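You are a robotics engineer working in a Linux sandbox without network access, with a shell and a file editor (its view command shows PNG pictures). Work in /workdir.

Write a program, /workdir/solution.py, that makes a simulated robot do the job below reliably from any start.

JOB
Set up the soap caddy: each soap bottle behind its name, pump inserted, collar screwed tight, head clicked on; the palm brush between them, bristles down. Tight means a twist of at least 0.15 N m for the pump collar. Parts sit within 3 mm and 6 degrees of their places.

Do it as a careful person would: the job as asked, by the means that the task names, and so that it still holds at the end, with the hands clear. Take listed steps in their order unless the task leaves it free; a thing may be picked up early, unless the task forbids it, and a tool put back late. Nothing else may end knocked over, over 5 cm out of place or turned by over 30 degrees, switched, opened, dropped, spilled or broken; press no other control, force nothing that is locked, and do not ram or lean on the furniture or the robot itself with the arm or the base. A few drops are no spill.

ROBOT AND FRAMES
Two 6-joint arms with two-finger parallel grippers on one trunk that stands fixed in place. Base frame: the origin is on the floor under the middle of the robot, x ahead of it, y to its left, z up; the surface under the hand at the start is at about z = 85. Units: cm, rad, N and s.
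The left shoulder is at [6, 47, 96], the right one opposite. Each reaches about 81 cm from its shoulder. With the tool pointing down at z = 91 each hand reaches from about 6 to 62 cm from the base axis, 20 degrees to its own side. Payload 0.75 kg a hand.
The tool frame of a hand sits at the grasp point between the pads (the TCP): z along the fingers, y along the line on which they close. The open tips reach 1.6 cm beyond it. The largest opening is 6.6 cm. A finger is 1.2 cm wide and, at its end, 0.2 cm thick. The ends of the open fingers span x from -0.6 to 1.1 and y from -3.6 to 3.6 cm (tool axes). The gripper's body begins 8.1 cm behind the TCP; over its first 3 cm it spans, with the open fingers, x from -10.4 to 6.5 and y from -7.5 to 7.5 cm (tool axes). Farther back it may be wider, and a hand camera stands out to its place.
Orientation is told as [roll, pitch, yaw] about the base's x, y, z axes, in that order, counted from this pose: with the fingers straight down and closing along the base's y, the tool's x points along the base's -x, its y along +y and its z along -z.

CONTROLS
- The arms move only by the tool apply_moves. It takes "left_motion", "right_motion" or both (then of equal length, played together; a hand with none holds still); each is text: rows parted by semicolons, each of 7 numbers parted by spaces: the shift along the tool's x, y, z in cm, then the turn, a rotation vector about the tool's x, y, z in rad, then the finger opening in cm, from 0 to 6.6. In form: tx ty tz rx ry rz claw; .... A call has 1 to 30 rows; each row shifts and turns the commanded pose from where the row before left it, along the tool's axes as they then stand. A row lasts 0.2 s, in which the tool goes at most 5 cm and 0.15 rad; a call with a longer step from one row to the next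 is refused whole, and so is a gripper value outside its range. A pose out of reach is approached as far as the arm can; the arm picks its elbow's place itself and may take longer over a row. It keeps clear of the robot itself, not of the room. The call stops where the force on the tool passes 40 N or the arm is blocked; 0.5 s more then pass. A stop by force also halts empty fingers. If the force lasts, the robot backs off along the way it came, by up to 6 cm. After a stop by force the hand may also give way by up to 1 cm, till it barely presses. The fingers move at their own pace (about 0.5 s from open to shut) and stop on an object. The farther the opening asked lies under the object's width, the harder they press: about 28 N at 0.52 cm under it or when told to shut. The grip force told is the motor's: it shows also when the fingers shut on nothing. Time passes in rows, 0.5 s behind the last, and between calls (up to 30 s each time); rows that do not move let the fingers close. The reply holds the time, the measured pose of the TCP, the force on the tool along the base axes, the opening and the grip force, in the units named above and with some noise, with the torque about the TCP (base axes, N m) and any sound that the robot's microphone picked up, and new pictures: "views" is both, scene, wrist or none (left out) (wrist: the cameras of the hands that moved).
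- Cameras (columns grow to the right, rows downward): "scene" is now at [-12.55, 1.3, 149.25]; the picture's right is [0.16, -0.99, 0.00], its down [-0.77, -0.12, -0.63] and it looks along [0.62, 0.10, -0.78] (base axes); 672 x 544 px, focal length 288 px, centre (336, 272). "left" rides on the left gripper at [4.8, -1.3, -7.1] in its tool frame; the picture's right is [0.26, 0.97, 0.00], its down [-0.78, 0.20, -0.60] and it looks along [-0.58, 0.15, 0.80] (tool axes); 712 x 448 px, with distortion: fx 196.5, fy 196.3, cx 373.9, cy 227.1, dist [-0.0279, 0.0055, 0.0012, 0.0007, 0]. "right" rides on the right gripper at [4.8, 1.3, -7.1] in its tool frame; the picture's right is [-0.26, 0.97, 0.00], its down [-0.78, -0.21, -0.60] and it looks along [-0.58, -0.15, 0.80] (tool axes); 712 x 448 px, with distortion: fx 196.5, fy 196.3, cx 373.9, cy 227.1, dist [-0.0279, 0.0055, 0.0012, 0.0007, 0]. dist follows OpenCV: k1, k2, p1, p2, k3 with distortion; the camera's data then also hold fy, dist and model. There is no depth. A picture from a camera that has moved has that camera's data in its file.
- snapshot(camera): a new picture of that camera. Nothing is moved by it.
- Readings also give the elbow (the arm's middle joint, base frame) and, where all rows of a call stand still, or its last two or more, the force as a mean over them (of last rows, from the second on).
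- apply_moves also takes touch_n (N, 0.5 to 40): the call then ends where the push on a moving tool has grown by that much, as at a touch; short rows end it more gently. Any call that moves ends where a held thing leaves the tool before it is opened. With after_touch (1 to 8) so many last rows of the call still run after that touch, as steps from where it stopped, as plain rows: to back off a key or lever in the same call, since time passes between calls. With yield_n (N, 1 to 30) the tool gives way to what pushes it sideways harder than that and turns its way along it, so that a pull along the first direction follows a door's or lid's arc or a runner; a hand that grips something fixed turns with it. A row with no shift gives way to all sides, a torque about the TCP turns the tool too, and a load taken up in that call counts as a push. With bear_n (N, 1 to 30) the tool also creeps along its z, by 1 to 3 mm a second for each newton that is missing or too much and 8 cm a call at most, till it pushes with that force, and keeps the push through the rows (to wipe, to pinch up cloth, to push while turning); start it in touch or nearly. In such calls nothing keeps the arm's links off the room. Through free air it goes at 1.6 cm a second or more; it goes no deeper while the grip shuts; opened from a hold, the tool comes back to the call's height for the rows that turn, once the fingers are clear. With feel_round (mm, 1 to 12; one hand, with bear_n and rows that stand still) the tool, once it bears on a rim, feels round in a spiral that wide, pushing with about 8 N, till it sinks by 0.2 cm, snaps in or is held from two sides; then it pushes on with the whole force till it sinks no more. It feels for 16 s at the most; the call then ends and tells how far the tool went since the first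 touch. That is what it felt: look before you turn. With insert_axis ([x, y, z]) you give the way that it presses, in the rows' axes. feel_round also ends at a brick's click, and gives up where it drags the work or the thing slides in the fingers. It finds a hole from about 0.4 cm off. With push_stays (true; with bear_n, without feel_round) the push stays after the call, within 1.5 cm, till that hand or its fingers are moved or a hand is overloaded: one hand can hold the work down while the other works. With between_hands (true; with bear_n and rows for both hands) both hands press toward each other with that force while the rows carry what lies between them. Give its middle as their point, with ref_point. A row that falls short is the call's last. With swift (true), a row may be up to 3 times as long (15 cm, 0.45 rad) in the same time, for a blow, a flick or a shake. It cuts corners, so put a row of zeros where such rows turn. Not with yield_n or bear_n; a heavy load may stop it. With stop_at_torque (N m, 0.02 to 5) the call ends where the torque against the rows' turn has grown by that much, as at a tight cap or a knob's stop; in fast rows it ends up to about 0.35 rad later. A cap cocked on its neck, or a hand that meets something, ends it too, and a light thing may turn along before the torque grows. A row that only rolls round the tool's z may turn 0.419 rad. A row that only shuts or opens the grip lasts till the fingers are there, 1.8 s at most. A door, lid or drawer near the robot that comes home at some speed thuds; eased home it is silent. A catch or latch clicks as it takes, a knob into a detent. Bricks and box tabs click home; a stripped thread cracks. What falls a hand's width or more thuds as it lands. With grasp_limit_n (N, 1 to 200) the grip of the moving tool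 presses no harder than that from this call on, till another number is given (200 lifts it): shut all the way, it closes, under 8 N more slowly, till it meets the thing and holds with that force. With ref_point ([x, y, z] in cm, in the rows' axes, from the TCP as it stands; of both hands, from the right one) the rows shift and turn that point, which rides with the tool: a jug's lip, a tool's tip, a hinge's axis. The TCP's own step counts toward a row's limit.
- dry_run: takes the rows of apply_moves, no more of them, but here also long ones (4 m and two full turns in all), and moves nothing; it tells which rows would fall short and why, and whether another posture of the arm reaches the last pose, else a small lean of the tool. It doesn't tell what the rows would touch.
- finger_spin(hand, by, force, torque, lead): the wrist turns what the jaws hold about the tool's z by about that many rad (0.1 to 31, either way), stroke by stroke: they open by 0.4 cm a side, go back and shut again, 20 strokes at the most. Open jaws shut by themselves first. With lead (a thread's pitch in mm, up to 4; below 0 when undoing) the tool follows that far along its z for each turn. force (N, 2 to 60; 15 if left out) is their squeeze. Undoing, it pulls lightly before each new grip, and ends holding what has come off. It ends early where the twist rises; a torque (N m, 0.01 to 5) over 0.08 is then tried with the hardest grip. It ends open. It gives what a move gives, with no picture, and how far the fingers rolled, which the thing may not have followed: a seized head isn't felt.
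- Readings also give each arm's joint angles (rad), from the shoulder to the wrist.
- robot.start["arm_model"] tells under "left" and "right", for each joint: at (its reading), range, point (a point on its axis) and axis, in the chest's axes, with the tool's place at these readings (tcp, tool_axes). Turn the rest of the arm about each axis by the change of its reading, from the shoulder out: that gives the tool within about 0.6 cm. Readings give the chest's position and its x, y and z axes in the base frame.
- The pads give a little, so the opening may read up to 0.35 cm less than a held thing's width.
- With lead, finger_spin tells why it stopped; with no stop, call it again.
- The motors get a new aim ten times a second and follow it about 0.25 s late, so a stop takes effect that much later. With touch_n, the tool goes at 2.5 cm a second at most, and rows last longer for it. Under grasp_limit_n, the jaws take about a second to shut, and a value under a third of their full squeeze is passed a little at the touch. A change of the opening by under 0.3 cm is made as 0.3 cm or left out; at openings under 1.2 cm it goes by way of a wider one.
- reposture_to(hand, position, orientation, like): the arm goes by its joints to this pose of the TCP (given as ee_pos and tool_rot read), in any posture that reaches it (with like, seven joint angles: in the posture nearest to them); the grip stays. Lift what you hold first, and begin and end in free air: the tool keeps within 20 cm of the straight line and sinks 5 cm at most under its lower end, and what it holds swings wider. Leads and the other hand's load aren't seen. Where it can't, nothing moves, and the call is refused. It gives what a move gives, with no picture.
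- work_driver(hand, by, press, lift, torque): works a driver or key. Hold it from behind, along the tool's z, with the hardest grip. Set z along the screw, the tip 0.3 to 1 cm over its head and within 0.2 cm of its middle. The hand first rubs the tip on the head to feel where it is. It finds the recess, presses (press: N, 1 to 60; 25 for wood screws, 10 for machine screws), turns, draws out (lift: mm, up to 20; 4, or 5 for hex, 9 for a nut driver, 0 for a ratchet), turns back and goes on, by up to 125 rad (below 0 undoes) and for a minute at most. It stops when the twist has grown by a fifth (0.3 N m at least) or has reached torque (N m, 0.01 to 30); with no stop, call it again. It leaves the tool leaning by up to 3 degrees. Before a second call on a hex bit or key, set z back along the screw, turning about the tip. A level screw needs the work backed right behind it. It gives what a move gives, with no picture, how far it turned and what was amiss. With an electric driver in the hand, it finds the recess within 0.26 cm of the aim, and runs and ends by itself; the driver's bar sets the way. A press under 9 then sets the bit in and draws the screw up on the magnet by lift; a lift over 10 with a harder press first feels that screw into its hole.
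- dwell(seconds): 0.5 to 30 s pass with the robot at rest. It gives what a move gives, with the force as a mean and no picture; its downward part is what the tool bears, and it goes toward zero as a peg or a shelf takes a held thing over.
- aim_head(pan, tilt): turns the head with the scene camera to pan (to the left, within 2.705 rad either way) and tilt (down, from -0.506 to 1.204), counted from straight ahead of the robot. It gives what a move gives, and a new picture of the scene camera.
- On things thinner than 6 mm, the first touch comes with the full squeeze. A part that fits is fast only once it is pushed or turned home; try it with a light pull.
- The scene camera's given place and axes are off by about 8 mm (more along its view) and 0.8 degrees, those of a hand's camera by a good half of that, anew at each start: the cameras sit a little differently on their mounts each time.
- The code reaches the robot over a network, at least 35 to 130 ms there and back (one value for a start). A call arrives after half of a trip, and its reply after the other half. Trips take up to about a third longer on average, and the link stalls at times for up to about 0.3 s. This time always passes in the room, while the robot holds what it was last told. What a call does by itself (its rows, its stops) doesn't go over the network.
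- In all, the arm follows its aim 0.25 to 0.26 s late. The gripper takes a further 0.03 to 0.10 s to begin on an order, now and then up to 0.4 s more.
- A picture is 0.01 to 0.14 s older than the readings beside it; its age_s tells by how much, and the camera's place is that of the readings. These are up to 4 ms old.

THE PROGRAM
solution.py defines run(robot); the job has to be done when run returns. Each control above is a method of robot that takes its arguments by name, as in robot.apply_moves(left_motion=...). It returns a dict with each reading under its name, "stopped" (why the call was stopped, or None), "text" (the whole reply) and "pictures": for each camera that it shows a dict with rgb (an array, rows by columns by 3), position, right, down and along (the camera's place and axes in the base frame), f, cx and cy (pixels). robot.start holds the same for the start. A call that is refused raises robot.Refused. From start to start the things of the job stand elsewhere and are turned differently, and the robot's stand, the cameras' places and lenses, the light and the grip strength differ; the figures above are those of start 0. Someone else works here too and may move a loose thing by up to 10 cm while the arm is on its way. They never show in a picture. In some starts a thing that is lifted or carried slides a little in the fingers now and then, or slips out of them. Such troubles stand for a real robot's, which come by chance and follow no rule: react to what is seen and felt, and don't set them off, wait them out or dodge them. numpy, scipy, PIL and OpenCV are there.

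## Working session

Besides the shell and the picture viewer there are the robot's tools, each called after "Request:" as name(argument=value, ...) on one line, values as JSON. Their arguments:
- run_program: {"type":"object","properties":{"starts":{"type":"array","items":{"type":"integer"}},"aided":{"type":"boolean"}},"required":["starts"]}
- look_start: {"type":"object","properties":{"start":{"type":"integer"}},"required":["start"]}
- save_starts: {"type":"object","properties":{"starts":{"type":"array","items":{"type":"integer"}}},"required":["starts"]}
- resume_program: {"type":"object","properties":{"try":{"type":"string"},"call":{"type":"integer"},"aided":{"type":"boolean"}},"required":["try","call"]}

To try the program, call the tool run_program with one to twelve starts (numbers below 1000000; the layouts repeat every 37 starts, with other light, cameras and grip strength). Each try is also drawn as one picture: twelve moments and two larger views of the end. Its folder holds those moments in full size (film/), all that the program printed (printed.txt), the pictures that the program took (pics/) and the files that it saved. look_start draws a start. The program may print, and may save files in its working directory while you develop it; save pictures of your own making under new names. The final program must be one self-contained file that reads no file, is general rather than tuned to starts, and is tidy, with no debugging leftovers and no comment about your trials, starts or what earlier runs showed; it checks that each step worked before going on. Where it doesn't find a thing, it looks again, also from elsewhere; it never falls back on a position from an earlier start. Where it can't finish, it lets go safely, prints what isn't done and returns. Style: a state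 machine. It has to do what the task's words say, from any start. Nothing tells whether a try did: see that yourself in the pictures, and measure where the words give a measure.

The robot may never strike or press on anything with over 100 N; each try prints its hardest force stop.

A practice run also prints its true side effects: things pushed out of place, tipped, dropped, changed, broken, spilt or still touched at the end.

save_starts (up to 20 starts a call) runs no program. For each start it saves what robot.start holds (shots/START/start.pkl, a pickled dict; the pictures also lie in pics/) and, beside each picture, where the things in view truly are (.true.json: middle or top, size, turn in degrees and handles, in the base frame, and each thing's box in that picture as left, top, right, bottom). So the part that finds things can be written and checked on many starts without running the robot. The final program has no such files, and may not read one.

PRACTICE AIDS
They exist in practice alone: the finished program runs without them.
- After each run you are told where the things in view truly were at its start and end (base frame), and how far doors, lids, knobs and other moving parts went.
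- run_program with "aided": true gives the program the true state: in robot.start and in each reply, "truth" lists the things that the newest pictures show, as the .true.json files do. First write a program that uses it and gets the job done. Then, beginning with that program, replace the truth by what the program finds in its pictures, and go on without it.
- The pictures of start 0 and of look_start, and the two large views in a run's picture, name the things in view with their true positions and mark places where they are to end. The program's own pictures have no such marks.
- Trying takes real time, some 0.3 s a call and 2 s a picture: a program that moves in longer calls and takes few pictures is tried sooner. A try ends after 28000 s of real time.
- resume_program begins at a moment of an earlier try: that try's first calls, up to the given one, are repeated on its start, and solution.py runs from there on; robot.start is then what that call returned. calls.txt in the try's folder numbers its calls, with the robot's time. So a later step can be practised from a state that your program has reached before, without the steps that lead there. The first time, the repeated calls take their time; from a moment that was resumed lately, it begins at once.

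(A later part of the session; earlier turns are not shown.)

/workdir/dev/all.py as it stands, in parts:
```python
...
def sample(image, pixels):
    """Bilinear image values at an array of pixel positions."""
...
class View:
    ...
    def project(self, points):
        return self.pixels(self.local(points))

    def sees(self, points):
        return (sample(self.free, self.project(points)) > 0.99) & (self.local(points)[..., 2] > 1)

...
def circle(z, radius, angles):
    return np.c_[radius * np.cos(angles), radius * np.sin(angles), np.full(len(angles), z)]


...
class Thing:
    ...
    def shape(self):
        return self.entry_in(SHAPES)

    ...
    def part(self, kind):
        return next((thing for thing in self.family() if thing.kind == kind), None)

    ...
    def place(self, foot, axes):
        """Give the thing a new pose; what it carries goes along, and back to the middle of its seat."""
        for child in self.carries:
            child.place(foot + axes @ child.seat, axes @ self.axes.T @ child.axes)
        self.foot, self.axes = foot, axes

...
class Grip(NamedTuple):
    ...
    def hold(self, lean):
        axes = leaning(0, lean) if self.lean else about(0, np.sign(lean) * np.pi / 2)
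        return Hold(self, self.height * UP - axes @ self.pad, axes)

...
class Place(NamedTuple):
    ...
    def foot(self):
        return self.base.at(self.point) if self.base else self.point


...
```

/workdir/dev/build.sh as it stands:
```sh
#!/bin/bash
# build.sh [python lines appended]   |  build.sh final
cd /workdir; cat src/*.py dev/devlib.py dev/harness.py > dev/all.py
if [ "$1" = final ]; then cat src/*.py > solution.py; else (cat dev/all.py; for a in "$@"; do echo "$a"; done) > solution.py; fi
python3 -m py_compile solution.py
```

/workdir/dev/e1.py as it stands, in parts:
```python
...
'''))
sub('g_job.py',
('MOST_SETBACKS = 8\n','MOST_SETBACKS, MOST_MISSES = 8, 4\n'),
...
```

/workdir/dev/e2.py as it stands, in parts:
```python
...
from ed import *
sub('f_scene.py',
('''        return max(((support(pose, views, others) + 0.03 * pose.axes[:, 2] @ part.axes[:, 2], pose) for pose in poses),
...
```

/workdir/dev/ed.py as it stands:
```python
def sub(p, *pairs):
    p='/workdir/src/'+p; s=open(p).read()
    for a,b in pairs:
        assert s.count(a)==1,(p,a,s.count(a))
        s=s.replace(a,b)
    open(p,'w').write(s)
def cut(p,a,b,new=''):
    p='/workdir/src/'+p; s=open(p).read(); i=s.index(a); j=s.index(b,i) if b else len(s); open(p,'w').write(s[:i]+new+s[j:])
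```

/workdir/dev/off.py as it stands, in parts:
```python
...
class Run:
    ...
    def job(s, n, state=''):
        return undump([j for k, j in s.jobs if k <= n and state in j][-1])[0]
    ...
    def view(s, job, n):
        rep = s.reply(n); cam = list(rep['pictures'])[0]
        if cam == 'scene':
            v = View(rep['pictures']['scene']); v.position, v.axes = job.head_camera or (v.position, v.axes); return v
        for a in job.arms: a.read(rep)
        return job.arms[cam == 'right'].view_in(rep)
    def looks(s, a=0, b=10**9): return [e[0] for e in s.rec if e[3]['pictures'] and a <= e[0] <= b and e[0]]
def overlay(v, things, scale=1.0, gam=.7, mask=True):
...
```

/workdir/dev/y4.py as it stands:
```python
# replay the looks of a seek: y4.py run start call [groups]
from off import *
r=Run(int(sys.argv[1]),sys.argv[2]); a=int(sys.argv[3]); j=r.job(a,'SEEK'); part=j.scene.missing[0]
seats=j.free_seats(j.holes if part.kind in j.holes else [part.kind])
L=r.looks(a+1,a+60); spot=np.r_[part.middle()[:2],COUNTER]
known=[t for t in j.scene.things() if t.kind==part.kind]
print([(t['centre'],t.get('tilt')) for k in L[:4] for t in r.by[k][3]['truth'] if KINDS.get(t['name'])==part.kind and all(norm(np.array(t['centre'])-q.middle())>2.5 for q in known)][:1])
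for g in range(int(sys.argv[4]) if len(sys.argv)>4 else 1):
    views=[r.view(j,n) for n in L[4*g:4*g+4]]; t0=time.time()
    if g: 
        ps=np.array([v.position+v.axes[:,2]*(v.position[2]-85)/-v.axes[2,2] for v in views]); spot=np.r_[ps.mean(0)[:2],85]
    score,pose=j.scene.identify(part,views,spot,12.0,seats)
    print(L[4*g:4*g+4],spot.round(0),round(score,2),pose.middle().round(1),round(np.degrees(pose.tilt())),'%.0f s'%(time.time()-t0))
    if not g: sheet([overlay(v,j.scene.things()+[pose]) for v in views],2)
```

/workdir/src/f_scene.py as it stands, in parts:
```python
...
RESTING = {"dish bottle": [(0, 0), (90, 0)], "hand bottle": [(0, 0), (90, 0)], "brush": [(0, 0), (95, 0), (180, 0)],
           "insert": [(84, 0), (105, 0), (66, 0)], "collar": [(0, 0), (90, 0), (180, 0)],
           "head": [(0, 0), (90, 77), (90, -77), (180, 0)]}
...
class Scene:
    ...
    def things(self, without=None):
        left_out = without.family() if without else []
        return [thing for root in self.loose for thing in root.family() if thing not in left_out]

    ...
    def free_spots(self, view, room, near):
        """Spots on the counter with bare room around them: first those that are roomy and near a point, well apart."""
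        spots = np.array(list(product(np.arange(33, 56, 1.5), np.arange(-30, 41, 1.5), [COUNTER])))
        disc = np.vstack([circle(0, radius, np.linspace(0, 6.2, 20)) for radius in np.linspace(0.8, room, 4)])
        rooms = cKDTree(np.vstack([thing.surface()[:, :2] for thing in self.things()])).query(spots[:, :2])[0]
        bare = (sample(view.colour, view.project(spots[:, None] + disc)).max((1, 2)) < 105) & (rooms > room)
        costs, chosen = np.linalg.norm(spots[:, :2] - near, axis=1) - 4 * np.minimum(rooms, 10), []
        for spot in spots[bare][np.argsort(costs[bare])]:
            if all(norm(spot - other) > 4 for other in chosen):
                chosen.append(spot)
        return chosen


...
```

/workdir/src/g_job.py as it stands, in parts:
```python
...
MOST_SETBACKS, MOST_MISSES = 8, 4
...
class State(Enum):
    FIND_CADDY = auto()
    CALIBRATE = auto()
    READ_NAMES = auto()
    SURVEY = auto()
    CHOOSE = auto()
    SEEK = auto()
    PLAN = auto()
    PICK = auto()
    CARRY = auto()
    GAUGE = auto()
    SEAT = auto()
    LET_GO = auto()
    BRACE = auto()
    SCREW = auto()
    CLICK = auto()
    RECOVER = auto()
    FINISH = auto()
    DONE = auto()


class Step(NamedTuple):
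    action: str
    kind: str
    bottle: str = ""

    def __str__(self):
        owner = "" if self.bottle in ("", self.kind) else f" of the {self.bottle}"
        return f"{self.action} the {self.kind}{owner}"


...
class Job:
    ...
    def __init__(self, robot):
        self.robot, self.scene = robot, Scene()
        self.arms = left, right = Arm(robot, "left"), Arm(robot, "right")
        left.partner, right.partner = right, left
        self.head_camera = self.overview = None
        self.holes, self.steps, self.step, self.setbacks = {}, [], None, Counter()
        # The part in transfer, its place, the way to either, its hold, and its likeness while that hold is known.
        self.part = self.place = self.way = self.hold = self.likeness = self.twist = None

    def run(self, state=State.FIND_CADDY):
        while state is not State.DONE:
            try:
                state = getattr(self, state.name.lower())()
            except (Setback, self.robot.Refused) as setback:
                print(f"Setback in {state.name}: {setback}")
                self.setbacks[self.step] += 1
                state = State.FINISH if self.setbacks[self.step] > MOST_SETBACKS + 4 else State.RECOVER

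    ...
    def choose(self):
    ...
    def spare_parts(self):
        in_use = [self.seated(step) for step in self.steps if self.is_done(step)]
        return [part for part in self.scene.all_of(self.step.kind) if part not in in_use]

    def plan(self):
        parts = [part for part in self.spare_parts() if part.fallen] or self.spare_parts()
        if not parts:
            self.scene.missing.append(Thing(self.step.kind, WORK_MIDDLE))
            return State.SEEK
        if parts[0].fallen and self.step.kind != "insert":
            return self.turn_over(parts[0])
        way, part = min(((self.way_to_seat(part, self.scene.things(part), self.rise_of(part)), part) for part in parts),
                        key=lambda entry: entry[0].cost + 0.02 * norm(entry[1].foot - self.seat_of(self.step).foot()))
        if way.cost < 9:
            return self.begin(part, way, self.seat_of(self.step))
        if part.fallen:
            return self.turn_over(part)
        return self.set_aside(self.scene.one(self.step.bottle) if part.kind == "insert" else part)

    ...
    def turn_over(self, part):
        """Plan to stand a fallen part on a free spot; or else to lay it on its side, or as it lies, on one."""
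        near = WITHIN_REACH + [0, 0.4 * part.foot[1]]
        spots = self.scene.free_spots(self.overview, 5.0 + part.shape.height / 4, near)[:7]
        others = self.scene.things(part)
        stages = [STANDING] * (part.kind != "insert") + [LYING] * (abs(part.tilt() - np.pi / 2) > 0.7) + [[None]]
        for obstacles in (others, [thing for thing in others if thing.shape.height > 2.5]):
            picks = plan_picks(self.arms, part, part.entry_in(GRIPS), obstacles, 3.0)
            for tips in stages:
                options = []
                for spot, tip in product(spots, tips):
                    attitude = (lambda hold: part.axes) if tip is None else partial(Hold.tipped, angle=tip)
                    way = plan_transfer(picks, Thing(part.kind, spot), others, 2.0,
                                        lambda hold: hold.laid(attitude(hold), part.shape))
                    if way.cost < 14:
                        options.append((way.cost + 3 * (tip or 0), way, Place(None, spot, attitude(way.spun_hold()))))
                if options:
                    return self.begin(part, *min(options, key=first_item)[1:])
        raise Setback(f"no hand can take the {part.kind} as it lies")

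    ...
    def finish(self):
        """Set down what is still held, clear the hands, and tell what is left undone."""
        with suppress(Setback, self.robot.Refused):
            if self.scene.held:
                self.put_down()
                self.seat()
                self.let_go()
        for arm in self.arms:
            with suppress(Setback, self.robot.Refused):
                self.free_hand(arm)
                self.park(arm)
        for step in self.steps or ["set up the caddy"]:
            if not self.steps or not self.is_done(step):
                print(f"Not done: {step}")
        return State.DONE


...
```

```bash
cd /workdir; python3 - <<'E'
import sys; sys.path.insert(0,'dev')
from ed import *
sub('f_scene.py',
('"insert": [(84, 0), (105, 0), (66, 0)],','"insert": [(84, 0), (105, 0), (66, 0), (180, 0)],'),
('np.arange(33, 56, 1.5), np.arange(-30, 41, 1.5)','np.arange(33, 56, 1.5), np.arange(-42, 41, 1.5)'),
('''        bare = (sample(view.colour, view.project(spots[:, None] + disc)).max((1, 2)) < 105) & (rooms > room)
''','''        dark = sample(view.colour, view.project(spots[:, None] + disc)).max((1, 2)) < 105
        bare = dark & view.sees(spots) & (rooms > room)
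'''))
E
bash dev/build.sh; python3 - <<'E'
import sys; sys.path.insert(0,'/workdir/dev')
from off import *
r=Run(38,102); j=r.job(140,'CHOOSE'); v=j.overview; im=overlay(v,j.scene.things(),2.0)
for room,col in ((4.5,(255,0,0)),(6.6,(0,255,255)),(8,(0,255,0))):
    sp=j.scene.free_spots(v,room,np.array([39,-12.])); print(room,np.array(sp)[:,:2].tolist())
    for s in sp: cv2.circle(im,tuple((v.project(s)*2).astype(int)),int(room),col,2)
cv2.imwrite('/workdir/dev/g.png',im)
E
```

```text
4.5 [[39.0, -13.5], [39.0, -33.0], [43.5, -13.5], [39.0, -9.0], [39.0, -18.0], [42.0, -36.0], [48.0, -15.0], [46.5, -36.0], [39.0, -28.5], [43.5, -31.5], [51.0, -36.0], [39.0, 27.0], [55.5, -36.0], [48.0, -31.5], [39.0, 31.5], [43.5, 33.0], [42.0, 24.0], [39.0, 36.0], [46.5, 36.0], [51.0, 36.0], [43.5, 28.5], [42.0, 39.0], [39.0, 21.0], [55.5, 37.5], [46.5, 40.5], [51.0, 40.5], [48.0, 31.5], [55.5, 33.0]]
6.6 [[40.5, -13.5], [40.5, -34.5], [45.0, -33.0], [40.5, 27.0], [40.5, 31.5], [43.5, 34.5], [48.0, 36.0], [40.5, 37.5], [54.0, 36.0], [45.0, 39.0], [51.0, 39.0], [45.0, 30.0], [55.5, 40.5], [51.0, 33.0]]
8 [[42.0, -33.0], [42.0, 31.5], [42.0, 27.0], [45.0, 34.5], [49.5, 36.0], [42.0, 37.5], [54.0, 36.0], [46.5, 39.0], [51.0, 40.5], [55.5, 40.5]]
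```

View /workdir/dev/g.png

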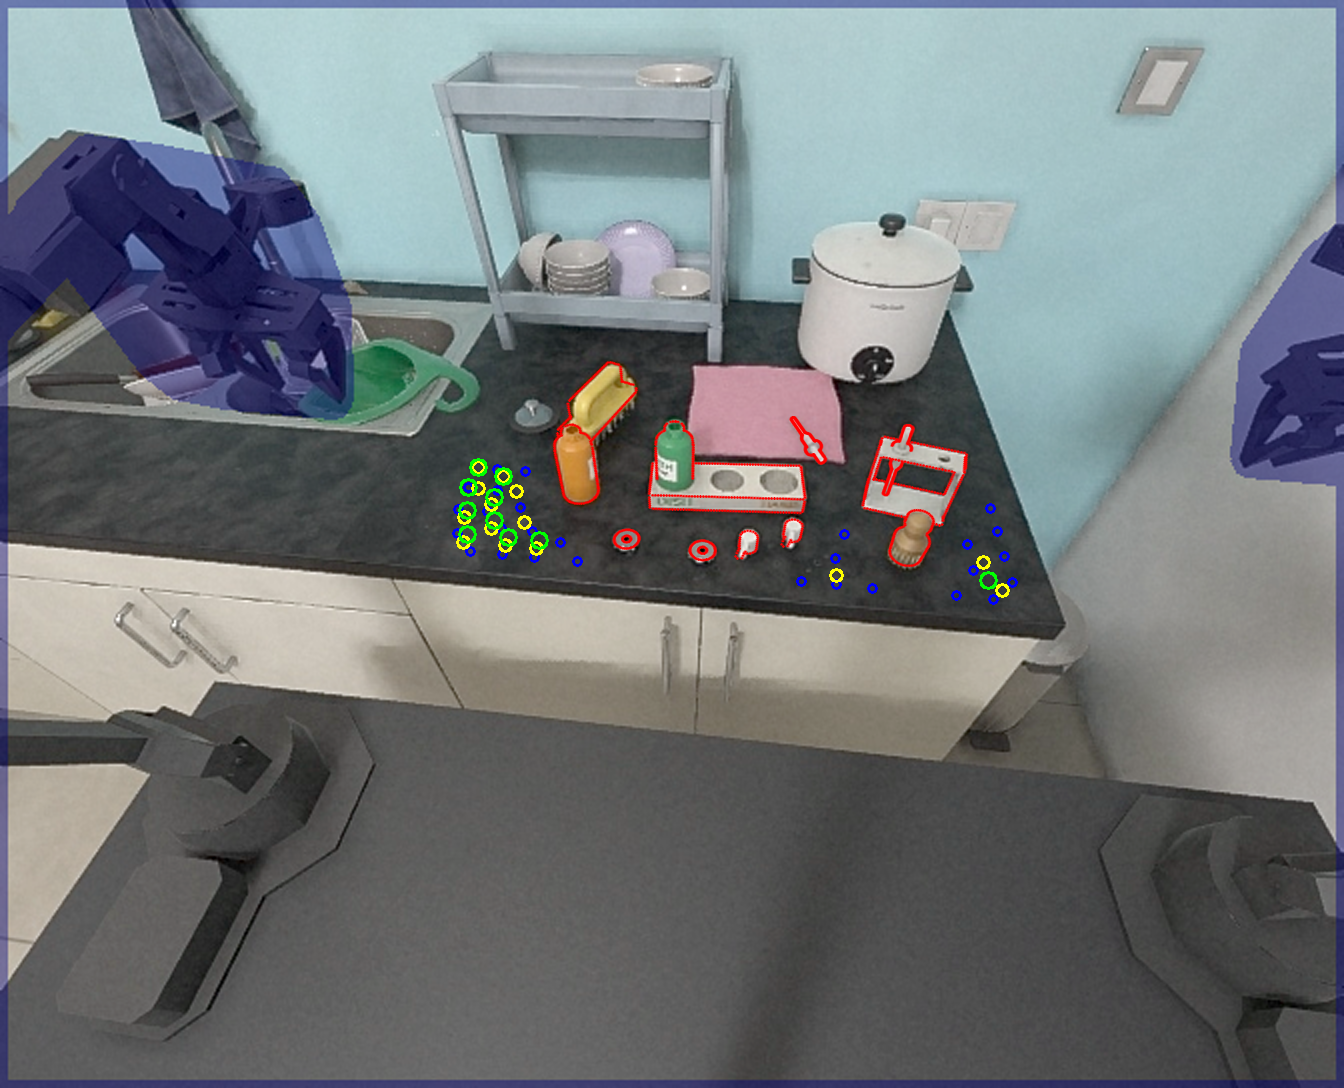

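```bash
cd /workdir; python3 - <<'E'
import sys; sys.path.insert(0,'dev')
from ed import *
sub('g_job.py',
('5.0 + part.shape.height / 4, near)[:7]','5.0 + part.shape.height / 8, near)[:9]'),
('''        parts = [part for part in self.spare_parts() if part.fallen] or self.spare_parts()
''','''        """Choose a part for the step, and its way. A fallen one comes first, unless that has failed too often."""
        fallen_first = self.setbacks[self.step] < MOST_SETBACKS / 2
        parts = [part for part in self.spare_parts() if part.fallen == fallen_first] or self.spare_parts()
'''))
E
bash dev/build.sh; python3 - <<'E'
import sys; sys.path.insert(0,'/workdir/dev')
from off import *
for s,n in ((102,139),(207,640)):
    r=Run(38,s); j=r.job(n,'CHOOSE'); j.setbacks.clear(); t=time.time()
    try: j.choose(); print(j.plan(),j.part.kind,j.way.arm.name,round(j.way.cost,1),j.place.foot(),j.way.hold.grip,time.time()-t)
    except Setback as e: print(e)
r=Run(38,123); print(r.looks(95,106))
E
python3 dev/y4.py 38 123 95 1
```

```text
State.PICK insert right 6.1 [ 40.5 -13.5  85. ] Grip(height=10.6, pad=(0.3, 0, 0.9), width=0.9, opening=2.6, lean=0.85) 2.378018617630005
State.PICK brush left 2.0 [46.617 17.414 85.766] Grip(height=6.1, pad=(0.3, 0, 0.5), width=3.1, opening=5.0, lean=0.8) 0.2912764549255371
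[95, 97, 100, 103, 105]
[([31.6, -4.8, 91.0], 180)]
[97, 100, 103, 105] [32. -4. 85.] 0.59 [31.5 -4.8 91. ] 179 80 s
```

```bash
cd /workdir; python3 - <<'E'
import sys; sys.path.insert(0,'dev')
from ed import *
sub('g_job.py',
('''    FIND_CADDY = auto()
    CALIBRATE = auto()
    READ_NAMES = auto()
    SURVEY = auto()
    CHOOSE = auto()
    SEEK = auto()
    PLAN = auto()
    PICK = auto()
    CARRY = auto()
    GAUGE = auto()
    SEAT = auto()
    LET_GO = auto()
    BRACE = auto()
    SCREW = auto()
    CLICK = auto()
    RECOVER = auto()
    FINISH = auto()
''','''    FIND_CADDY = auto()  # turn the head till the caddy shows
    CALIBRATE = auto()   # find the errors of the arms and cameras from views of the caddy
    READ_NAMES = auto()  # tell which bottle belongs at which end, and list the steps
    SURVEY = auto()      # bring the model of the counter up to date
    CHOOSE = auto()      # choose the next step
    SEEK = auto()        # look for a part that is missing
    PLAN = auto()        # choose a part, a hand, a hold and a place
    PICK = auto()        # take the part up
    CARRY = auto()       # bring it near its place, and look at that closely
    GAUGE = auto()       # measure how a part that had fallen hangs in the fingers
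    SEAT = auto()        # lower the part into its place; a head is pressed on
    LET_GO = auto()      # open the fingers, and see that the part sits
    BRACE = auto()       # hold a bottle with one hand, and bring the other to its collar
    SCREW = auto()       # turn the collar till it is tight
    CLICK = auto()       # press on a head that has not clicked yet
    RECOVER = auto()     # free the hands after a setback
    FINISH = auto()      # clear the hands, and tell what is not done
'''),
('''            except (Setback, self.robot.Refused) as setback:
''','''            except self.troubles as setback:
'''),
('''        self.head_camera = self.overview = None
''','''        # A fit or a plan that has nothing to work on raises a ValueError.
        self.troubles = Setback, robot.Refused, ValueError
        self.head_camera, self.overview, self.name_views = None, None, []
'''),
('''        with suppress(Setback, self.robot.Refused):
            if self.scene.held:''','''        with suppress(*self.troubles):
            if self.scene.held:'''),
('''            with suppress(Setback, self.robot.Refused):
''','''            with suppress(*self.troubles):
'''),
('''class Step(NamedTuple):
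''','''class Step(NamedTuple):
    """One step of the job: what is done, to which kind of part, and for which bottle."""
'''))
E
python3 dev/lint.py | grep -v "unused local"; bash dev/build.sh final; grep -n -i "start [0-9]\|trial\b\|debug\|TODO\|open(\|truth" solution.py | head; wc solution.py
```

```text
long [] lines 2284
757:    """Shift trial poses of a thing over a level range. Returns scored poses, best first, that don't overlap."""
765:    for trial in trials:
766:        points, _, outward = trial.outline(view)
773:            outline = trial.moved(group.mean(0)).outline(view, step=max(2.5 * pixel, shape.radius / 10))
780:            found += [(scores[k], trial, group[k]) for k in np.argsort(-scores)[:25]]
782:    for score, trial, shift in sorted(found, key=lambda entry: -entry[0])[:1500]:
783:        if len(best) < 6 and all(norm(trial.middle() + shift - other.middle()) > 3.0 for _, other in best):
784:            best.append((float(score), trial.moved(shift)))
1461:            trials = sorted(trials, key=lambda trial: -support(trial, views, others))
1462:            return [fit(trial, views, others, spread)[1] for trial in trials[:count]]
  2284  13959 117984 solution.py
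```

Request:
run_program(starts=[1000,1001,1002,1003,1004,1005,1006,1007,1008,1009,1010,1011])

```text
start 1000: the program ran to its end; ended at 961 s after 557 calls; force stops 0; side effects: none; picture: runs/039_start1000/film.png
truly, at the start (base frame, cm): soap caddy middle [43.2, 7.5, 86.5], turned -87.0 degrees; dish soap bottle middle [32.6, 29.3, 90.8], turned -65.0 degrees; pump insert middle [43.7, -14.6, 91.9], turned -74.0 degrees; hand soap bottle middle [42.7, 28.0, 90.8], turned 165.0 degrees; pump insert middle [45.2, -20.0, 91.9], turned -74.0 degrees; palm brush middle [31.7, -11.2, 88.7], turned -87.0 degrees; pump collar middle [34.9, 12.5, 85.9], turned 97.0 degrees; pump head middle [31.8, 7.5, 86.1], turned -93.0 degrees; pump collar middle [32.7, 17.9, 85.9], turned -94.0 degrees; pump head middle [31.8, 1.6, 86.1], turned -60.0 degrees; pump stand middle [44.4, -17.3, 89.7], turned -74.0 degrees; scrubbing brush middle [60.7, 28.1, 89.2], turned -20.0 degrees
truly, at the end (base frame, cm): soap caddy middle [43.2, 7.4, 86.5], turned -86.0 degrees; dish soap bottle middle [42.7, 14.9, 91.6], turned -75.0 degrees; pump insert middle [42.8, 14.9, 94.9], turned -67.0 degrees; hand soap bottle middle [43.6, -0.1, 91.6], turned 130.0 degrees; pump insert middle [43.6, -0.2, 94.9], turned -93.0 degrees; palm brush middle [43.2, 7.5, 89.5], turned -127.0 degrees; pump collar middle [43.6, -0.1, 97.1], turned 60.0 degrees; pump head middle [41.7, 15.5, 100.9], turned -121.0 degrees; pump collar middle [42.7, 14.9, 97.1], turned -98.0 degrees; pump head middle [42.8, -1.1, 100.9], turned -41.0 degrees; pump stand middle [44.6, -17.3, 89.7], turned -73.0 degrees; sink stopper middle [59.0, 40.0, 86.9], turned -90.0 degrees; scrubbing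 brush middle [60.7, 28.1, 89.2], turned -20.0 degrees
truly, parts that move: rice cooker heat dial turns from 210 (shut) to 0 (open) degrees: 210 at the start, 210 to 210 on the way, 210 at the end; left store cupboard door turns from 0 (shut) to 108 (open) degrees: 0 at the start, 0 to 0 on the way, 0 at the end; right store cupboard door turns from 0 (shut) to 108 (open) degrees: 0 at the start, 0 to 0 on the way, 0 at the end

start 1001: the program ran to its end; ended at 975 s after 584 calls; force stops 0; side effects: none; picture: runs/039_start1001/film.png
truly, at the start (base frame, cm): soap caddy middle [44.8, -3.3, 86.5], turned -83.0 degrees; dish soap bottle middle [46.9, 31.8, 90.8], turned -47.0 degrees; pump insert middle [34.4, -23.8, 91.9], turned -100.0 degrees; hand soap bottle middle [42.9, 17.6, 90.8], turned -85.0 degrees; pump insert middle [33.5, -29.3, 91.9], turned -100.0 degrees; palm brush middle [50.4, -25.5, 88.7], turned 11.0 degrees; pump collar middle [34.3, 4.7, 85.9], turned 156.0 degrees; pump head middle [30.9, -8.0, 86.1], turned -176.0 degrees; pump collar middle [35.7, 17.6, 85.9], turned 26.0 degrees; pump head middle [31.1, -13.9, 86.1], turned -78.0 degrees; pump stand middle [34.0, -26.6, 89.7], turned -100.0 degrees; scrubbing brush middle [60.7, 18.1, 89.2], turned -20.0 degrees; dish cloth middle [66.2, -8.2, 85.3], its own corners [[52.5, 4.0, 85.5], [53.8, -20.9, 85.3], [78.8, -20.0, 85.5], [77.7, 5.0, 85.4]], 100% lying open; rice cooker heat dial middle [73.3, -26.0, 90.2], turned to 210.0 degrees (shut 210.0, open 0.0); sink stopper middle [59.0, 30.0, 86.9], turned -90.0 degrees
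truly, at the end (base frame, cm): soap caddy middle [44.8, -3.3, 86.5], turned -84.0 degrees; dish soap bottle middle [44.0, 4.2, 91.6], turned -83.0 degrees; pump insert middle [44.0, 4.1, 94.9], turned -6.0 degrees; hand soap bottle middle [45.7, -10.7, 91.6], turned -16.0 degrees; pump insert middle [45.6, -10.7, 94.9], turned -92.0 degrees; palm brush middle [44.7, -3.3, 89.5], turned -88.0 degrees; pump collar middle [44.0, 4.2, 97.1], turned 148.0 degrees; pump head middle [43.4, 5.1, 100.9], turned -150.0 degrees; pump collar middle [45.7, -10.7, 97.1], turned -19.0 degrees; pump head middle [44.8, -11.6, 100.9], turned -39.0 degrees; pump stand middle [34.0, -26.5, 89.7], turned -99.0 degrees; sink stopper middle [59.0, 30.0, 86.9], turned -90.0 degrees
truly, parts that move: rice cooker heat dial turns from 210 (shut) to 0 (open) degrees: 210 at the start, 210 to 210 on the way, 210 at the end; left store cupboard door turns from 0 (shut) to 108 (open) degrees: 0 at the start, 0 to 0 on the way, 0 at the end; right store cupboard door turns from 0 (shut) to 108 (open) degrees: 0 at the start, 0 to 0 on the way, 0 at the end

start 1002: the program ran to its end; ended at 1061 s after 603 calls; force stops 0; side effects: none; picture: runs/039_start1002/film.png
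truly, at the start (base frame, cm): soap caddy middle [49.0, 7.6, 86.5], turned -90.0 degrees; dish soap bottle middle [50.6, 40.3, 90.8], turned 29.0 degrees; pump insert middle [55.0, -14.1, 91.9], turned -94.0 degrees; hand soap bottle middle [48.2, 29.0, 90.8], turned -89.0 degrees; pump insert middle [54.6, -19.7, 91.9], turned -94.0 degrees; palm brush middle [45.1, -21.3, 88.7], turned -25.0 degrees; pump collar middle [37.7, 11.9, 85.9], turned 105.0 degrees; pump head middle [37.0, 3.3, 86.1], turned 47.0 degrees; pump collar middle [36.2, 18.2, 85.9], turned -73.0 degrees; pump head middle [36.5, -6.5, 86.1], turned 22.0 degrees; pump stand middle [54.8, -16.9, 89.7], turned -94.0 degrees
truly, at the end (base frame, cm): soap caddy middle [49.0, 7.6, 86.5], turned -90.0 degrees; dish soap bottle middle [48.9, 15.1, 91.6], turned -9.0 degrees; pump insert middle [49.1, 0.1, 94.9], turned -64.0 degrees; hand soap bottle middle [49.0, 0.1, 91.6], turned -105.0 degrees; pump insert middle [49.0, 15.1, 94.9], turned -105.0 degrees; palm brush middle [48.9, 7.5, 89.5], turned -44.0 degrees; pump collar middle [48.9, 15.1, 97.1], turned 95.0 degrees; pump head middle [50.0, 14.5, 100.8], turned 61.0 degrees; pump collar middle [49.0, 0.1, 97.1], turned 151.0 degrees; pump head middle [49.8, -1.0, 100.8], turned 32.0 degrees; pump stand middle [54.8, -16.9, 89.7], turned -94.0 degrees; sink stopper middle [64.0, 40.0, 86.9], turned -90.0 degrees
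truly, parts that move: rice cooker heat dial turns from 210 (shut) to 0 (open) degrees: 210 at the start, 210 to 210 on the way, 210 at the end; left store cupboard door turns from 0 (shut) to 108 (open) degrees: 0 at the start, 0 to 0 on the way, 0 at the end; right store cupboard door turns from 0 (shut) to 108 (open) degrees: 0 at the start, 0 to 0 on the way, 0 at the end
Setback in CARRY: stopped in row 6 (left hand): the held thing left the tool; the commanded pose is now the measured one

start 1003: the program ran to its end; ended at 979 s after 548 calls; force stops 0; side effects: none; picture: runs/039_start1003/film.png
truly, at the start (base frame, cm): soap caddy middle [46.3, -4.2, 86.5], turned -98.0 degrees; dish soap bottle middle [34.8, 18.0, 90.8], turned 76.0 degrees; pump insert middle [45.6, -24.3, 91.9], turned -102.0 degrees; hand soap bottle middle [46.3, 12.8, 90.8], turned 97.0 degrees; pump insert middle [44.4, -29.8, 91.9], turned -102.0 degrees; palm brush middle [35.2, -37.7, 88.7], turned -173.0 degrees; pump collar middle [31.3, -0.8, 85.9], turned -72.0 degrees; pump head middle [36.4, -6.8, 86.1], turned -89.0 degrees; pump collar middle [34.5, 11.1, 85.9], turned -100.0 degrees; pump head middle [33.9, -14.2, 86.1], turned 110.0 degrees; pump stand middle [45.0, -27.1, 89.7], turned -102.0 degrees; scrubbing brush middle [60.7, 18.1, 89.2], turned -20.0 degrees; rice cooker heat dial middle [73.3, -26.0, 90.2], turned to 210.0 degrees (shut 210.0, open 0.0); dish cloth middle [66.2, -8.2, 85.3], its own corners [[52.5, 4.0, 85.5], [53.8, -20.9, 85.3], [78.8, -19.9, 85.5], [77.7, 5.0, 85.4]], 100% lying open
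truly, at the end (base frame, cm): soap caddy middle [46.3, -4.2, 86.5], turned -98.0 degrees; dish soap bottle middle [47.3, 3.2, 91.6], turned 88.0 degrees; pump insert middle [47.3, 3.2, 94.9], turned -3.0 degrees; hand soap bottle middle [45.4, -11.7, 91.6], turned 158.0 degrees; pump insert middle [45.4, -11.7, 94.9], turned -78.0 degrees; palm brush middle [46.3, -4.3, 89.5], turned 66.0 degrees; pump collar middle [47.3, 3.2, 97.1], turned -75.0 degrees; pump head middle [46.4, 4.0, 100.9], turned -131.0 degrees; pump collar middle [45.4, -11.7, 97.1], turned -135.0 degrees; pump head middle [46.3, -10.9, 100.9], turned 128.0 degrees; pump stand middle [44.7, -27.3, 89.7], turned -103.0 degrees; sink stopper middle [59.0, 30.0, 86.9], turned -90.0 degrees
truly, parts that move: rice cooker heat dial turns from 210 (shut) to 0 (open) degrees: 210 at the start, 210 to 210 on the way, 210 at the end; left store cupboard door turns from 0 (shut) to 108 (open) degrees: 0 at the start, 0 to 0 on the way, 0 at the end; right store cupboard door turns from 0 (shut) to 108 (open) degrees: 0 at the start, 0 to 0 on the way, 0 at the end
Setback in PICK: stopped in row 3 (right hand): the held thing left the tool; the commanded pose is now the measured one

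start 1004: the program ran to its end; ended at 1097 s after 656 calls; force stops 0; side effects: none; picture: runs/039_start1004/film.png
truly, at the start (base frame, cm): soap caddy middle [52.4, 6.4, 86.5], turned 89.0 degrees; dish soap bottle middle [38.5, 34.1, 90.8], turned -89.0 degrees; pump insert middle [52.4, -15.5, 91.9], turned -90.0 degrees; hand soap bottle middle [50.0, 28.0, 90.8], turned 128.0 degrees; pump insert middle [52.4, -21.1, 91.9], turned -90.0 degrees; palm brush middle [38.2, -22.2, 88.7], turned 131.0 degrees; pump collar middle [40.8, 8.0, 85.9], turned -119.0 degrees; pump head middle [42.7, 15.0, 86.1], turned -109.0 degrees; pump collar middle [36.0, 19.4, 85.9], turned -88.0 degrees; pump head middle [41.3, -7.4, 86.1], turned 106.0 degrees
truly, at the end (base frame, cm): soap caddy middle [52.3, 6.1, 86.5], turned 90.0 degrees; dish soap bottle middle [52.3, -1.4, 91.6], turned 0.0 degrees; pump insert middle [52.4, -1.4, 94.9], turned -104.0 degrees; hand soap bottle middle [52.4, 13.6, 91.6], turned 119.0 degrees; pump insert middle [52.5, 13.6, 94.9], turned -84.0 degrees; palm brush middle [52.4, 6.2, 89.5], turned 123.0 degrees; pump collar middle [52.4, 13.6, 97.1], turned -120.0 degrees; pump head middle [51.4, 14.3, 100.9], turned -122.0 degrees; pump collar middle [52.3, -1.4, 97.1], turned 1.0 degrees; pump head middle [53.2, -0.4, 100.8], turned 140.0 degrees; pump stand middle [52.3, -18.2, 89.7], turned -90.0 degrees; sink stopper middle [64.0, 40.0, 86.9], turned -90.0 degrees
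truly, parts that move: rice cooker heat dial turns from 210 (shut) to 0 (open) degrees: 210 at the start, 210 to 210 on the way, 210 at the end; left store cupboard door turns from 0 (shut) to 108 (open) degrees: 0 at the start, 0 to 0 on the way, 0 at the end; right store cupboard door turns from 0 (shut) to 108 (open) degrees: 0 at the start, 0 to 0 on the way, 0 at the end

start 1005: the program ran to its end; ended at 1110 s after 625 calls; force stops 0; side effects: none; picture: runs/039_start1005/film.png
truly, at the start (base frame, cm): soap caddy middle [52.4, 10.6, 86.5], turned -87.0 degrees; dish soap bottle middle [46.6, 36.5, 90.8], turned -48.0 degrees; pump insert middle [54.6, -5.3, 91.9], turned -86.0 degrees; hand soap bottle middle [48.8, 26.6, 90.8], turned 74.0 degrees; pump insert middle [54.9, -10.9, 91.9], turned -86.0 degrees; palm brush middle [44.7, -11.2, 88.7], turned -111.0 degrees; pump collar middle [41.9, 15.5, 85.9], turned -83.0 degrees; pump head middle [38.8, 9.2, 86.1], turned -71.0 degrees; pump collar middle [37.4, 26.7, 85.9], turned 93.0 degrees; pump head middle [38.2, -3.5, 86.1], turned 134.0 degrees; pump stand middle [54.7, -8.1, 89.7], turned -86.0 degrees; scrubbing brush middle [65.7, 33.1, 89.2], turned -20.0 degrees; sink stopper middle [64.0, 45.0, 86.9], turned -90.0 degrees
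truly, at the end (base frame, cm): soap caddy middle [52.4, 10.6, 86.5], turned -87.0 degrees; dish soap bottle middle [52.1, 18.1, 91.6], turned -72.0 degrees; pump insert middle [52.1, 18.0, 94.9], turned -17.0 degrees; hand soap bottle middle [52.8, 3.0, 91.6], turned 37.0 degrees; pump insert middle [52.8, 3.0, 94.9], turned -153.0 degrees; palm brush middle [52.4, 10.5, 89.5], turned -61.0 degrees; pump collar middle [52.1, 18.1, 97.1], turned 73.0 degrees; pump head middle [51.0, 18.6, 100.9], turned -120.0 degrees; pump collar middle [52.8, 3.0, 97.1], turned -25.0 degrees; pump head middle [53.3, 4.1, 100.8], turned 152.0 degrees; scrubbing brush middle [65.7, 33.1, 89.2], turned -20.0 degrees; sink stopper middle [64.0, 45.0, 86.9], turned -90.0 degrees
truly, parts that move: rice cooker heat dial turns from 210 (shut) to 0 (open) degrees: 210 at the start, 210 to 210 on the way, 210 at the end; left store cupboard door turns from 0 (shut) to 108 (open) degrees: 0 at the start, 0 to 0 on the way, 0 at the end; right store cupboard door turns from 0 (shut) to 108 (open) degrees: 0 at the start, 0 to 0 on the way, 0 at the end

start 1006: the program ran to its end; ended at 945 s after 556 calls; force stops 0; side effects: none; picture: runs/039_start1006/film.png
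truly, at the start (base frame, cm): soap caddy middle [43.3, 4.7, 86.5], turned 90.0 degrees; dish soap bottle middle [36.4, 28.9, 90.8], turned -68.0 degrees; pump insert middle [44.0, -14.6, 91.9], turned -94.0 degrees; hand soap bottle middle [44.8, 25.0, 90.8], turned -66.0 degrees; pump insert middle [43.6, -20.2, 91.9], turned -94.0 degrees; palm brush middle [52.7, -18.6, 88.7], turned -30.0 degrees; pump collar middle [35.8, 11.6, 85.9], turned -59.0 degrees; pump head middle [35.0, 2.8, 86.1], turned -89.0 degrees; pump collar middle [33.9, 19.9, 85.9], turned -80.0 degrees; pump head middle [32.0, -7.0, 86.1], turned -107.0 degrees; pump stand middle [43.8, -17.4, 89.7], turned -94.0 degrees; scrubbing brush middle [60.7, 28.1, 89.2], turned -20.0 degrees
truly, at the end (base frame, cm): soap caddy middle [43.4, 4.6, 86.5], turned 89.0 degrees; dish soap bottle middle [43.3, -2.9, 91.6], turned -98.0 degrees; pump insert middle [43.5, 12.1, 94.9], turned 10.0 degrees; hand soap bottle middle [43.4, 12.1, 91.6], turned 36.0 degrees; pump insert middle [43.2, -2.9, 94.9], turned -80.0 degrees; palm brush middle [43.4, 4.8, 89.5], turned -129.0 degrees; pump collar middle [43.4, 12.1, 97.1], turned -66.0 degrees; pump head middle [42.7, 13.0, 100.9], turned -141.0 degrees; pump collar middle [43.3, -2.9, 97.1], turned -2.0 degrees; pump head middle [42.5, -3.8, 100.9], turned -41.0 degrees; pump stand middle [43.8, -17.4, 89.7], turned -94.0 degrees; sink stopper middle [59.0, 40.0, 86.9], turned -90.0 degrees; scrubbing brush middle [60.7, 28.1, 89.2], turned -20.0 degrees
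truly, parts that move: rice cooker heat dial turns from 210 (shut) to 0 (open) degrees: 210 at the start, 210 to 210 on the way, 210 at the end; left store cupboard door turns from 0 (shut) to 108 (open) degrees: 0 at the start, 0 to 0 on the way, 0 at the end; right store cupboard door turns from 0 (shut) to 108 (open) degrees: 0 at the start, 0 to 0 on the way, 0 at the end

start 1007: the program ran to its end; ended at 921 s after 563 calls; force stops 0; side effects: none; picture: runs/039_start1007/film.png
truly, at the start (base frame, cm): soap caddy middle [46.0, 9.7, 86.5], turned -94.0 degrees; dish soap bottle middle [44.6, 45.2, 90.8], turned -52.0 degrees; pump insert middle [41.5, -10.0, 91.9], turned -80.0 degrees; hand soap bottle middle [45.2, 28.2, 90.8], turned -86.0 degrees; pump insert middle [42.5, -15.6, 91.9], turned -80.0 degrees; palm brush middle [34.3, -10.9, 88.7], turned 90.0 degrees; pump collar middle [32.4, 17.4, 85.9], turned -3.0 degrees; pump head middle [37.3, 9.4, 86.1], turned -90.0 degrees; pump collar middle [37.2, 24.6, 85.9], turned -91.0 degrees; pump head middle [34.7, 0.1, 86.1], turned 23.0 degrees; pump stand middle [42.0, -12.8, 89.7], turned -80.0 degrees; scrubbing brush middle [60.7, 33.1, 89.2], turned -20.0 degrees; sink stopper middle [59.0, 45.0, 86.9], turned -90.0 degrees; dish cloth middle [66.2, 6.8, 85.3], its own corners [[52.5, 19.0, 85.5], [53.8, -5.9, 85.3], [78.8, -5.0, 85.5], [77.7, 20.0, 85.4]], 100% lying open
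truly, at the end (base frame, cm): soap caddy middle [46.0, 9.5, 86.5], turned -94.0 degrees; dish soap bottle middle [46.5, 17.1, 91.6], turned -92.0 degrees; pump insert middle [46.5, 17.1, 94.9], turned -79.0 degrees; hand soap bottle middle [45.5, 2.1, 91.6], turned -102.0 degrees; pump insert middle [45.4, 2.2, 94.9], turned -146.0 degrees; palm brush middle [46.0, 9.4, 89.5], turned 134.0 degrees; pump collar middle [46.5, 17.1, 97.1], turned -14.0 degrees; pump head middle [44.7, 3.1, 100.9], turned -140.0 degrees; pump collar middle [45.5, 2.1, 97.1], turned -88.0 degrees; pump head middle [47.5, 16.3, 100.8], turned 49.0 degrees; scrubbing brush middle [60.7, 33.1, 89.2], turned -20.0 degrees; sink stopper middle [59.0, 45.0, 86.9], turned -90.0 degrees; pump stand middle [42.0, -12.6, 89.7], turned -81.0 degrees
truly, parts that move: rice cooker heat dial turns from 210 (shut) to 0 (open) degrees: 210 at the start, 210 to 210 on the way, 210 at the end; left store cupboard door turns from 0 (shut) to 108 (open) degrees: 0 at the start, 0 to 0 on the way, 0 at the end; right store cupboard door turns from 0 (shut) to 108 (open) degrees: 0 at the start, 0 to 0 on the way, 0 at the end

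start 1008: the program ran to its end; ended at 998 s after 568 calls; force stops 0; side effects: none; picture: runs/039_start1008/film.png
truly, at the start (base frame, cm): soap caddy middle [49.2, -3.5, 86.5], turned -88.0 degrees; dish soap bottle middle [46.7, 32.7, 90.8], turned -103.0 degrees; pump insert middle [51.7, -19.6, 91.9], turned -72.0 degrees; hand soap bottle middle [43.7, 15.6, 90.8], turned 154.0 degrees; pump insert middle [53.5, -24.9, 91.9], turned -72.0 degrees; palm brush middle [37.8, -30.7, 88.7], turned 130.0 degrees; pump collar middle [40.8, 1.3, 85.9], turned -101.0 degrees; pump head middle [37.4, -4.6, 86.1], turned -66.0 degrees; pump collar middle [36.1, 8.0, 85.9], turned -125.0 degrees; pump head middle [40.0, -16.3, 86.1], turned -161.0 degrees; pump stand middle [52.6, -22.3, 89.7], turned -72.0 degrees; scrubbing brush middle [65.7, 18.1, 89.2], turned -20.0 degrees
truly, at the end (base frame, cm): soap caddy middle [49.2, -3.4, 86.5], turned -88.0 degrees; dish soap bottle middle [49.0, 4.1, 91.6], turned -128.0 degrees; pump insert middle [49.0, 4.2, 94.9], turned -32.0 degrees; hand soap bottle middle [49.4, -10.9, 91.6], turned 164.0 degrees; pump insert middle [49.4, -10.9, 94.9], turned -48.0 degrees; palm brush middle [49.3, -3.3, 89.5], turned 130.0 degrees; pump collar middle [49.0, 4.1, 97.1], turned -119.0 degrees; pump head middle [47.9, 4.6, 100.9], turned -112.0 degrees; pump collar middle [49.4, -10.9, 97.1], turned -151.0 degrees; pump head middle [48.4, -11.5, 100.9], turned -61.0 degrees; pump stand middle [52.7, -22.4, 89.7], turned -71.0 degrees
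truly, parts that move: rice cooker heat dial turns from 210 (shut) to 0 (open) degrees: 210 at the start, 210 to 210 on the way, 210 at the end; left store cupboard door turns from 0 (shut) to 108 (open) degrees: 0 at the start, 0 to 0 on the way, 0 at the end; right store cupboard door turns from 0 (shut) to 108 (open) degrees: 0 at the start, 0 to 0 on the way, 0 at the end

start 1009: the program ran to its end; ended at 983 s after 581 calls; force stops 0; side effects: none; picture: runs/039_start1009/film.png
truly, at the start (base frame, cm): soap caddy middle [48.0, 2.2, 86.5], turned -90.0 degrees; dish soap bottle middle [32.3, 23.8, 90.8], turned 95.0 degrees; pump insert middle [42.7, -19.1, 91.9], turned -89.0 degrees; hand soap bottle middle [46.4, 17.6, 90.8], turned -89.0 degrees; pump insert middle [42.8, -24.7, 91.9], turned -89.0 degrees; palm brush middle [52.2, -30.1, 88.7], turned -177.0 degrees; pump collar middle [34.4, 5.8, 85.9], turned -119.0 degrees; pump head middle [34.9, -5.0, 86.1], turned 83.0 degrees; pump collar middle [38.9, 20.2, 85.9], turned -92.0 degrees; pump head middle [32.1, -12.2, 86.1], turned -122.0 degrees; pump stand middle [42.7, -21.9, 89.7], turned -89.0 degrees; scrubbing brush middle [60.7, 23.1, 89.2], turned -20.0 degrees
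truly, at the end (base frame, cm): soap caddy middle [47.9, 2.1, 86.5], turned -90.0 degrees; dish soap bottle middle [47.9, 9.6, 91.6], turned 91.0 degrees; pump insert middle [47.8, 9.7, 94.9], turned 5.0 degrees; hand soap bottle middle [47.9, -5.5, 91.6], turned -113.0 degrees; pump insert middle [47.9, -5.5, 94.9], turned -78.0 degrees; palm brush middle [48.0, 2.0, 89.5], turned 74.0 degrees; pump collar middle [47.9, 9.6, 97.1], turned -122.0 degrees; pump head middle [48.8, 9.0, 100.9], turned 59.0 degrees; pump collar middle [47.9, -5.5, 97.1], turned 141.0 degrees; pump head middle [47.2, -6.4, 100.9], turned -40.0 degrees; pump stand middle [42.7, -21.9, 89.7], turned -89.0 degrees; sink stopper middle [59.0, 35.0, 86.9], turned -90.0 degrees; scrubbing brush middle [60.7, 23.1, 89.2], turned -20.0 degrees
truly, parts that move: rice cooker heat dial turns from 210 (shut) to 0 (open) degrees: 210 at the start, 210 to 210 on the way, 210 at the end; left store cupboard door turns from 0 (shut) to 108 (open) degrees: 0 at the start, 0 to 0 on the way, 0 at the end; right store cupboard door turns from 0 (shut) to 108 (open) degrees: 0 at the start, 0 to 0 on the way, 0 at the end

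start 1010: the program ran to its end; ended at 902 s after 540 calls; force stops 0; side effects: none; picture: runs/039_start1010/film.png
truly, at the start (base frame, cm): soap caddy middle [44.3, -1.3, 86.5], turned -92.0 degrees; dish soap bottle middle [40.3, 31.8, 90.8], turned 50.0 degrees; pump insert middle [46.5, -21.5, 91.9], turned -68.0 degrees; hand soap bottle middle [46.2, 15.9, 90.8], turned -69.0 degrees; pump insert middle [48.5, -26.7, 91.9], turned -68.0 degrees; palm brush middle [33.0, -19.5, 88.7], turned 24.0 degrees; pump collar middle [32.8, 7.6, 85.9], turned -87.0 degrees; pump head middle [34.4, -3.6, 86.1], turned -100.0 degrees; pump collar middle [35.7, 17.7, 85.9], turned 137.0 degrees; pump head middle [32.2, -11.2, 86.1], turned -68.0 degrees; pump stand middle [47.5, -24.1, 89.7], turned -68.0 degrees; scrubbing brush middle [60.7, 23.1, 89.2], turned -20.0 degrees
truly, at the end (base frame, cm): soap caddy middle [44.3, -1.4, 86.5], turned -92.0 degrees; dish soap bottle middle [44.5, 6.1, 91.6], turned 10.0 degrees; pump insert middle [44.5, 6.2, 94.9], turned -129.0 degrees; hand soap bottle middle [44.0, -8.8, 91.6], turned -91.0 degrees; pump insert middle [44.0, -8.8, 94.9], turned -55.0 degrees; palm brush middle [44.4, -1.3, 89.5], turned 86.0 degrees; pump collar middle [44.5, 6.1, 97.1], turned -104.0 degrees; pump head middle [43.6, 7.0, 100.9], turned -129.0 degrees; pump collar middle [44.0, -8.8, 97.1], turned -158.0 degrees; pump head middle [43.5, -9.8, 100.9], turned -29.0 degrees; pump stand middle [47.3, -24.2, 89.7], turned -68.0 degrees; sink stopper middle [59.0, 35.0, 86.9], turned -90.0 degrees; scrubbing brush middle [60.7, 23.1, 89.2], turned -20.0 degrees
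truly, parts that move: rice cooker heat dial turns from 210 (shut) to 0 (open) degrees: 210 at the start, 210 to 210 on the way, 210 at the end; left store cupboard door turns from 0 (shut) to 108 (open) degrees: 0 at the start, 0 to 0 on the way, 0 at the end; right store cupboard door turns from 0 (shut) to 108 (open) degrees: 0 at the start, 0 to 0 on the way, 0 at the end

start 1011: the program ran to its end; ended at 963 s after 550 calls; force stops 0; side effects: none; picture: runs/039_start1011/film.png
truly, at the start (base frame, cm): soap caddy middle [45.8, 9.3, 86.5], turned -103.0 degrees; dish soap bottle middle [38.3, 36.3, 90.8], turned 48.0 degrees; pump insert middle [34.5, -10.7, 91.9], turned -61.0 degrees; hand soap bottle middle [41.2, 27.2, 90.8], turned 165.0 degrees; pump insert middle [37.3, -15.6, 91.9], turned -61.0 degrees; palm brush middle [54.9, -15.1, 88.7], turned 3.0 degrees; pump collar middle [32.0, 8.9, 85.9], turned -119.0 degrees; pump head middle [34.5, 1.2, 86.1], turned -106.0 degrees; pump collar middle [33.6, 19.6, 85.9], turned -71.0 degrees; pump head middle [35.3, -3.9, 86.1], turned -95.0 degrees; pump stand middle [35.9, -13.2, 89.7], turned -61.0 degrees; scrubbing brush middle [60.7, 28.1, 89.2], turned -20.0 degrees; dish cloth middle [66.2, 1.8, 85.3], its own corners [[52.5, 14.0, 85.5], [53.8, -10.9, 85.3], [78.8, -9.9, 85.5], [77.7, 15.0, 85.4]], 100% lying open
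truly, at the end (base frame, cm): soap caddy middle [45.8, 9.3, 86.5], turned -103.0 degrees; dish soap bottle middle [47.6, 16.7, 91.6], turned 28.0 degrees; pump insert middle [47.5, 16.7, 94.9], turned -8.0 degrees; hand soap bottle middle [44.0, 2.1, 91.6], turned 142.0 degrees; pump insert middle [44.0, 2.1, 94.9], turned -64.0 degrees; palm brush middle [45.8, 9.2, 89.5], turned 83.0 degrees; pump collar middle [47.6, 16.7, 97.1], turned -118.0 degrees; pump head middle [46.5, 17.3, 100.9], turned -120.0 degrees; pump collar middle [44.0, 2.1, 97.1], turned -69.0 degrees; pump head middle [43.7, 0.9, 100.9], turned -14.0 degrees; sink stopper middle [59.0, 40.0, 86.9], turned -90.0 degrees; pump stand middle [35.8, -13.0, 89.7], turned -61.0 degrees; scrubbing brush middle [60.7, 28.1, 89.2], turned -20.0 degrees
truly, parts that move: rice cooker heat dial turns from 210 (shut) to 0 (open) degrees: 210 at the start, 210 to 210 on the way, 210 at the end; left store cupboard door turns from 0 (shut) to 108 (open) degrees: 0 at the start, 0 to 0 on the way, 0 at the end; right store cupboard door turns from 0 (shut) to 108 (open) degrees: 0 at the start, 0 to 0 on the way, 0 at the end
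```

```bash
cd /workdir; ls runs | tail -20; ls runs/039_start1002; wc -l solution.py; md5sum solution.py
```

```text
038_start133
038_start136
038_start14
038_start167
038_start17
038_start189
038_start207
038_start52
039_start1000
039_start1001
039_start1002
039_start1003
039_start1004
039_start1005
039_start1006
039_start1007
039_start1008
039_start1009
039_start1010
039_start1011
calls.txt
film
film.png
pics
printed.txt
solution.py
2284 solution.py
de7d02324b06bcac3e9fb7b6d1419b25  solution.py
```

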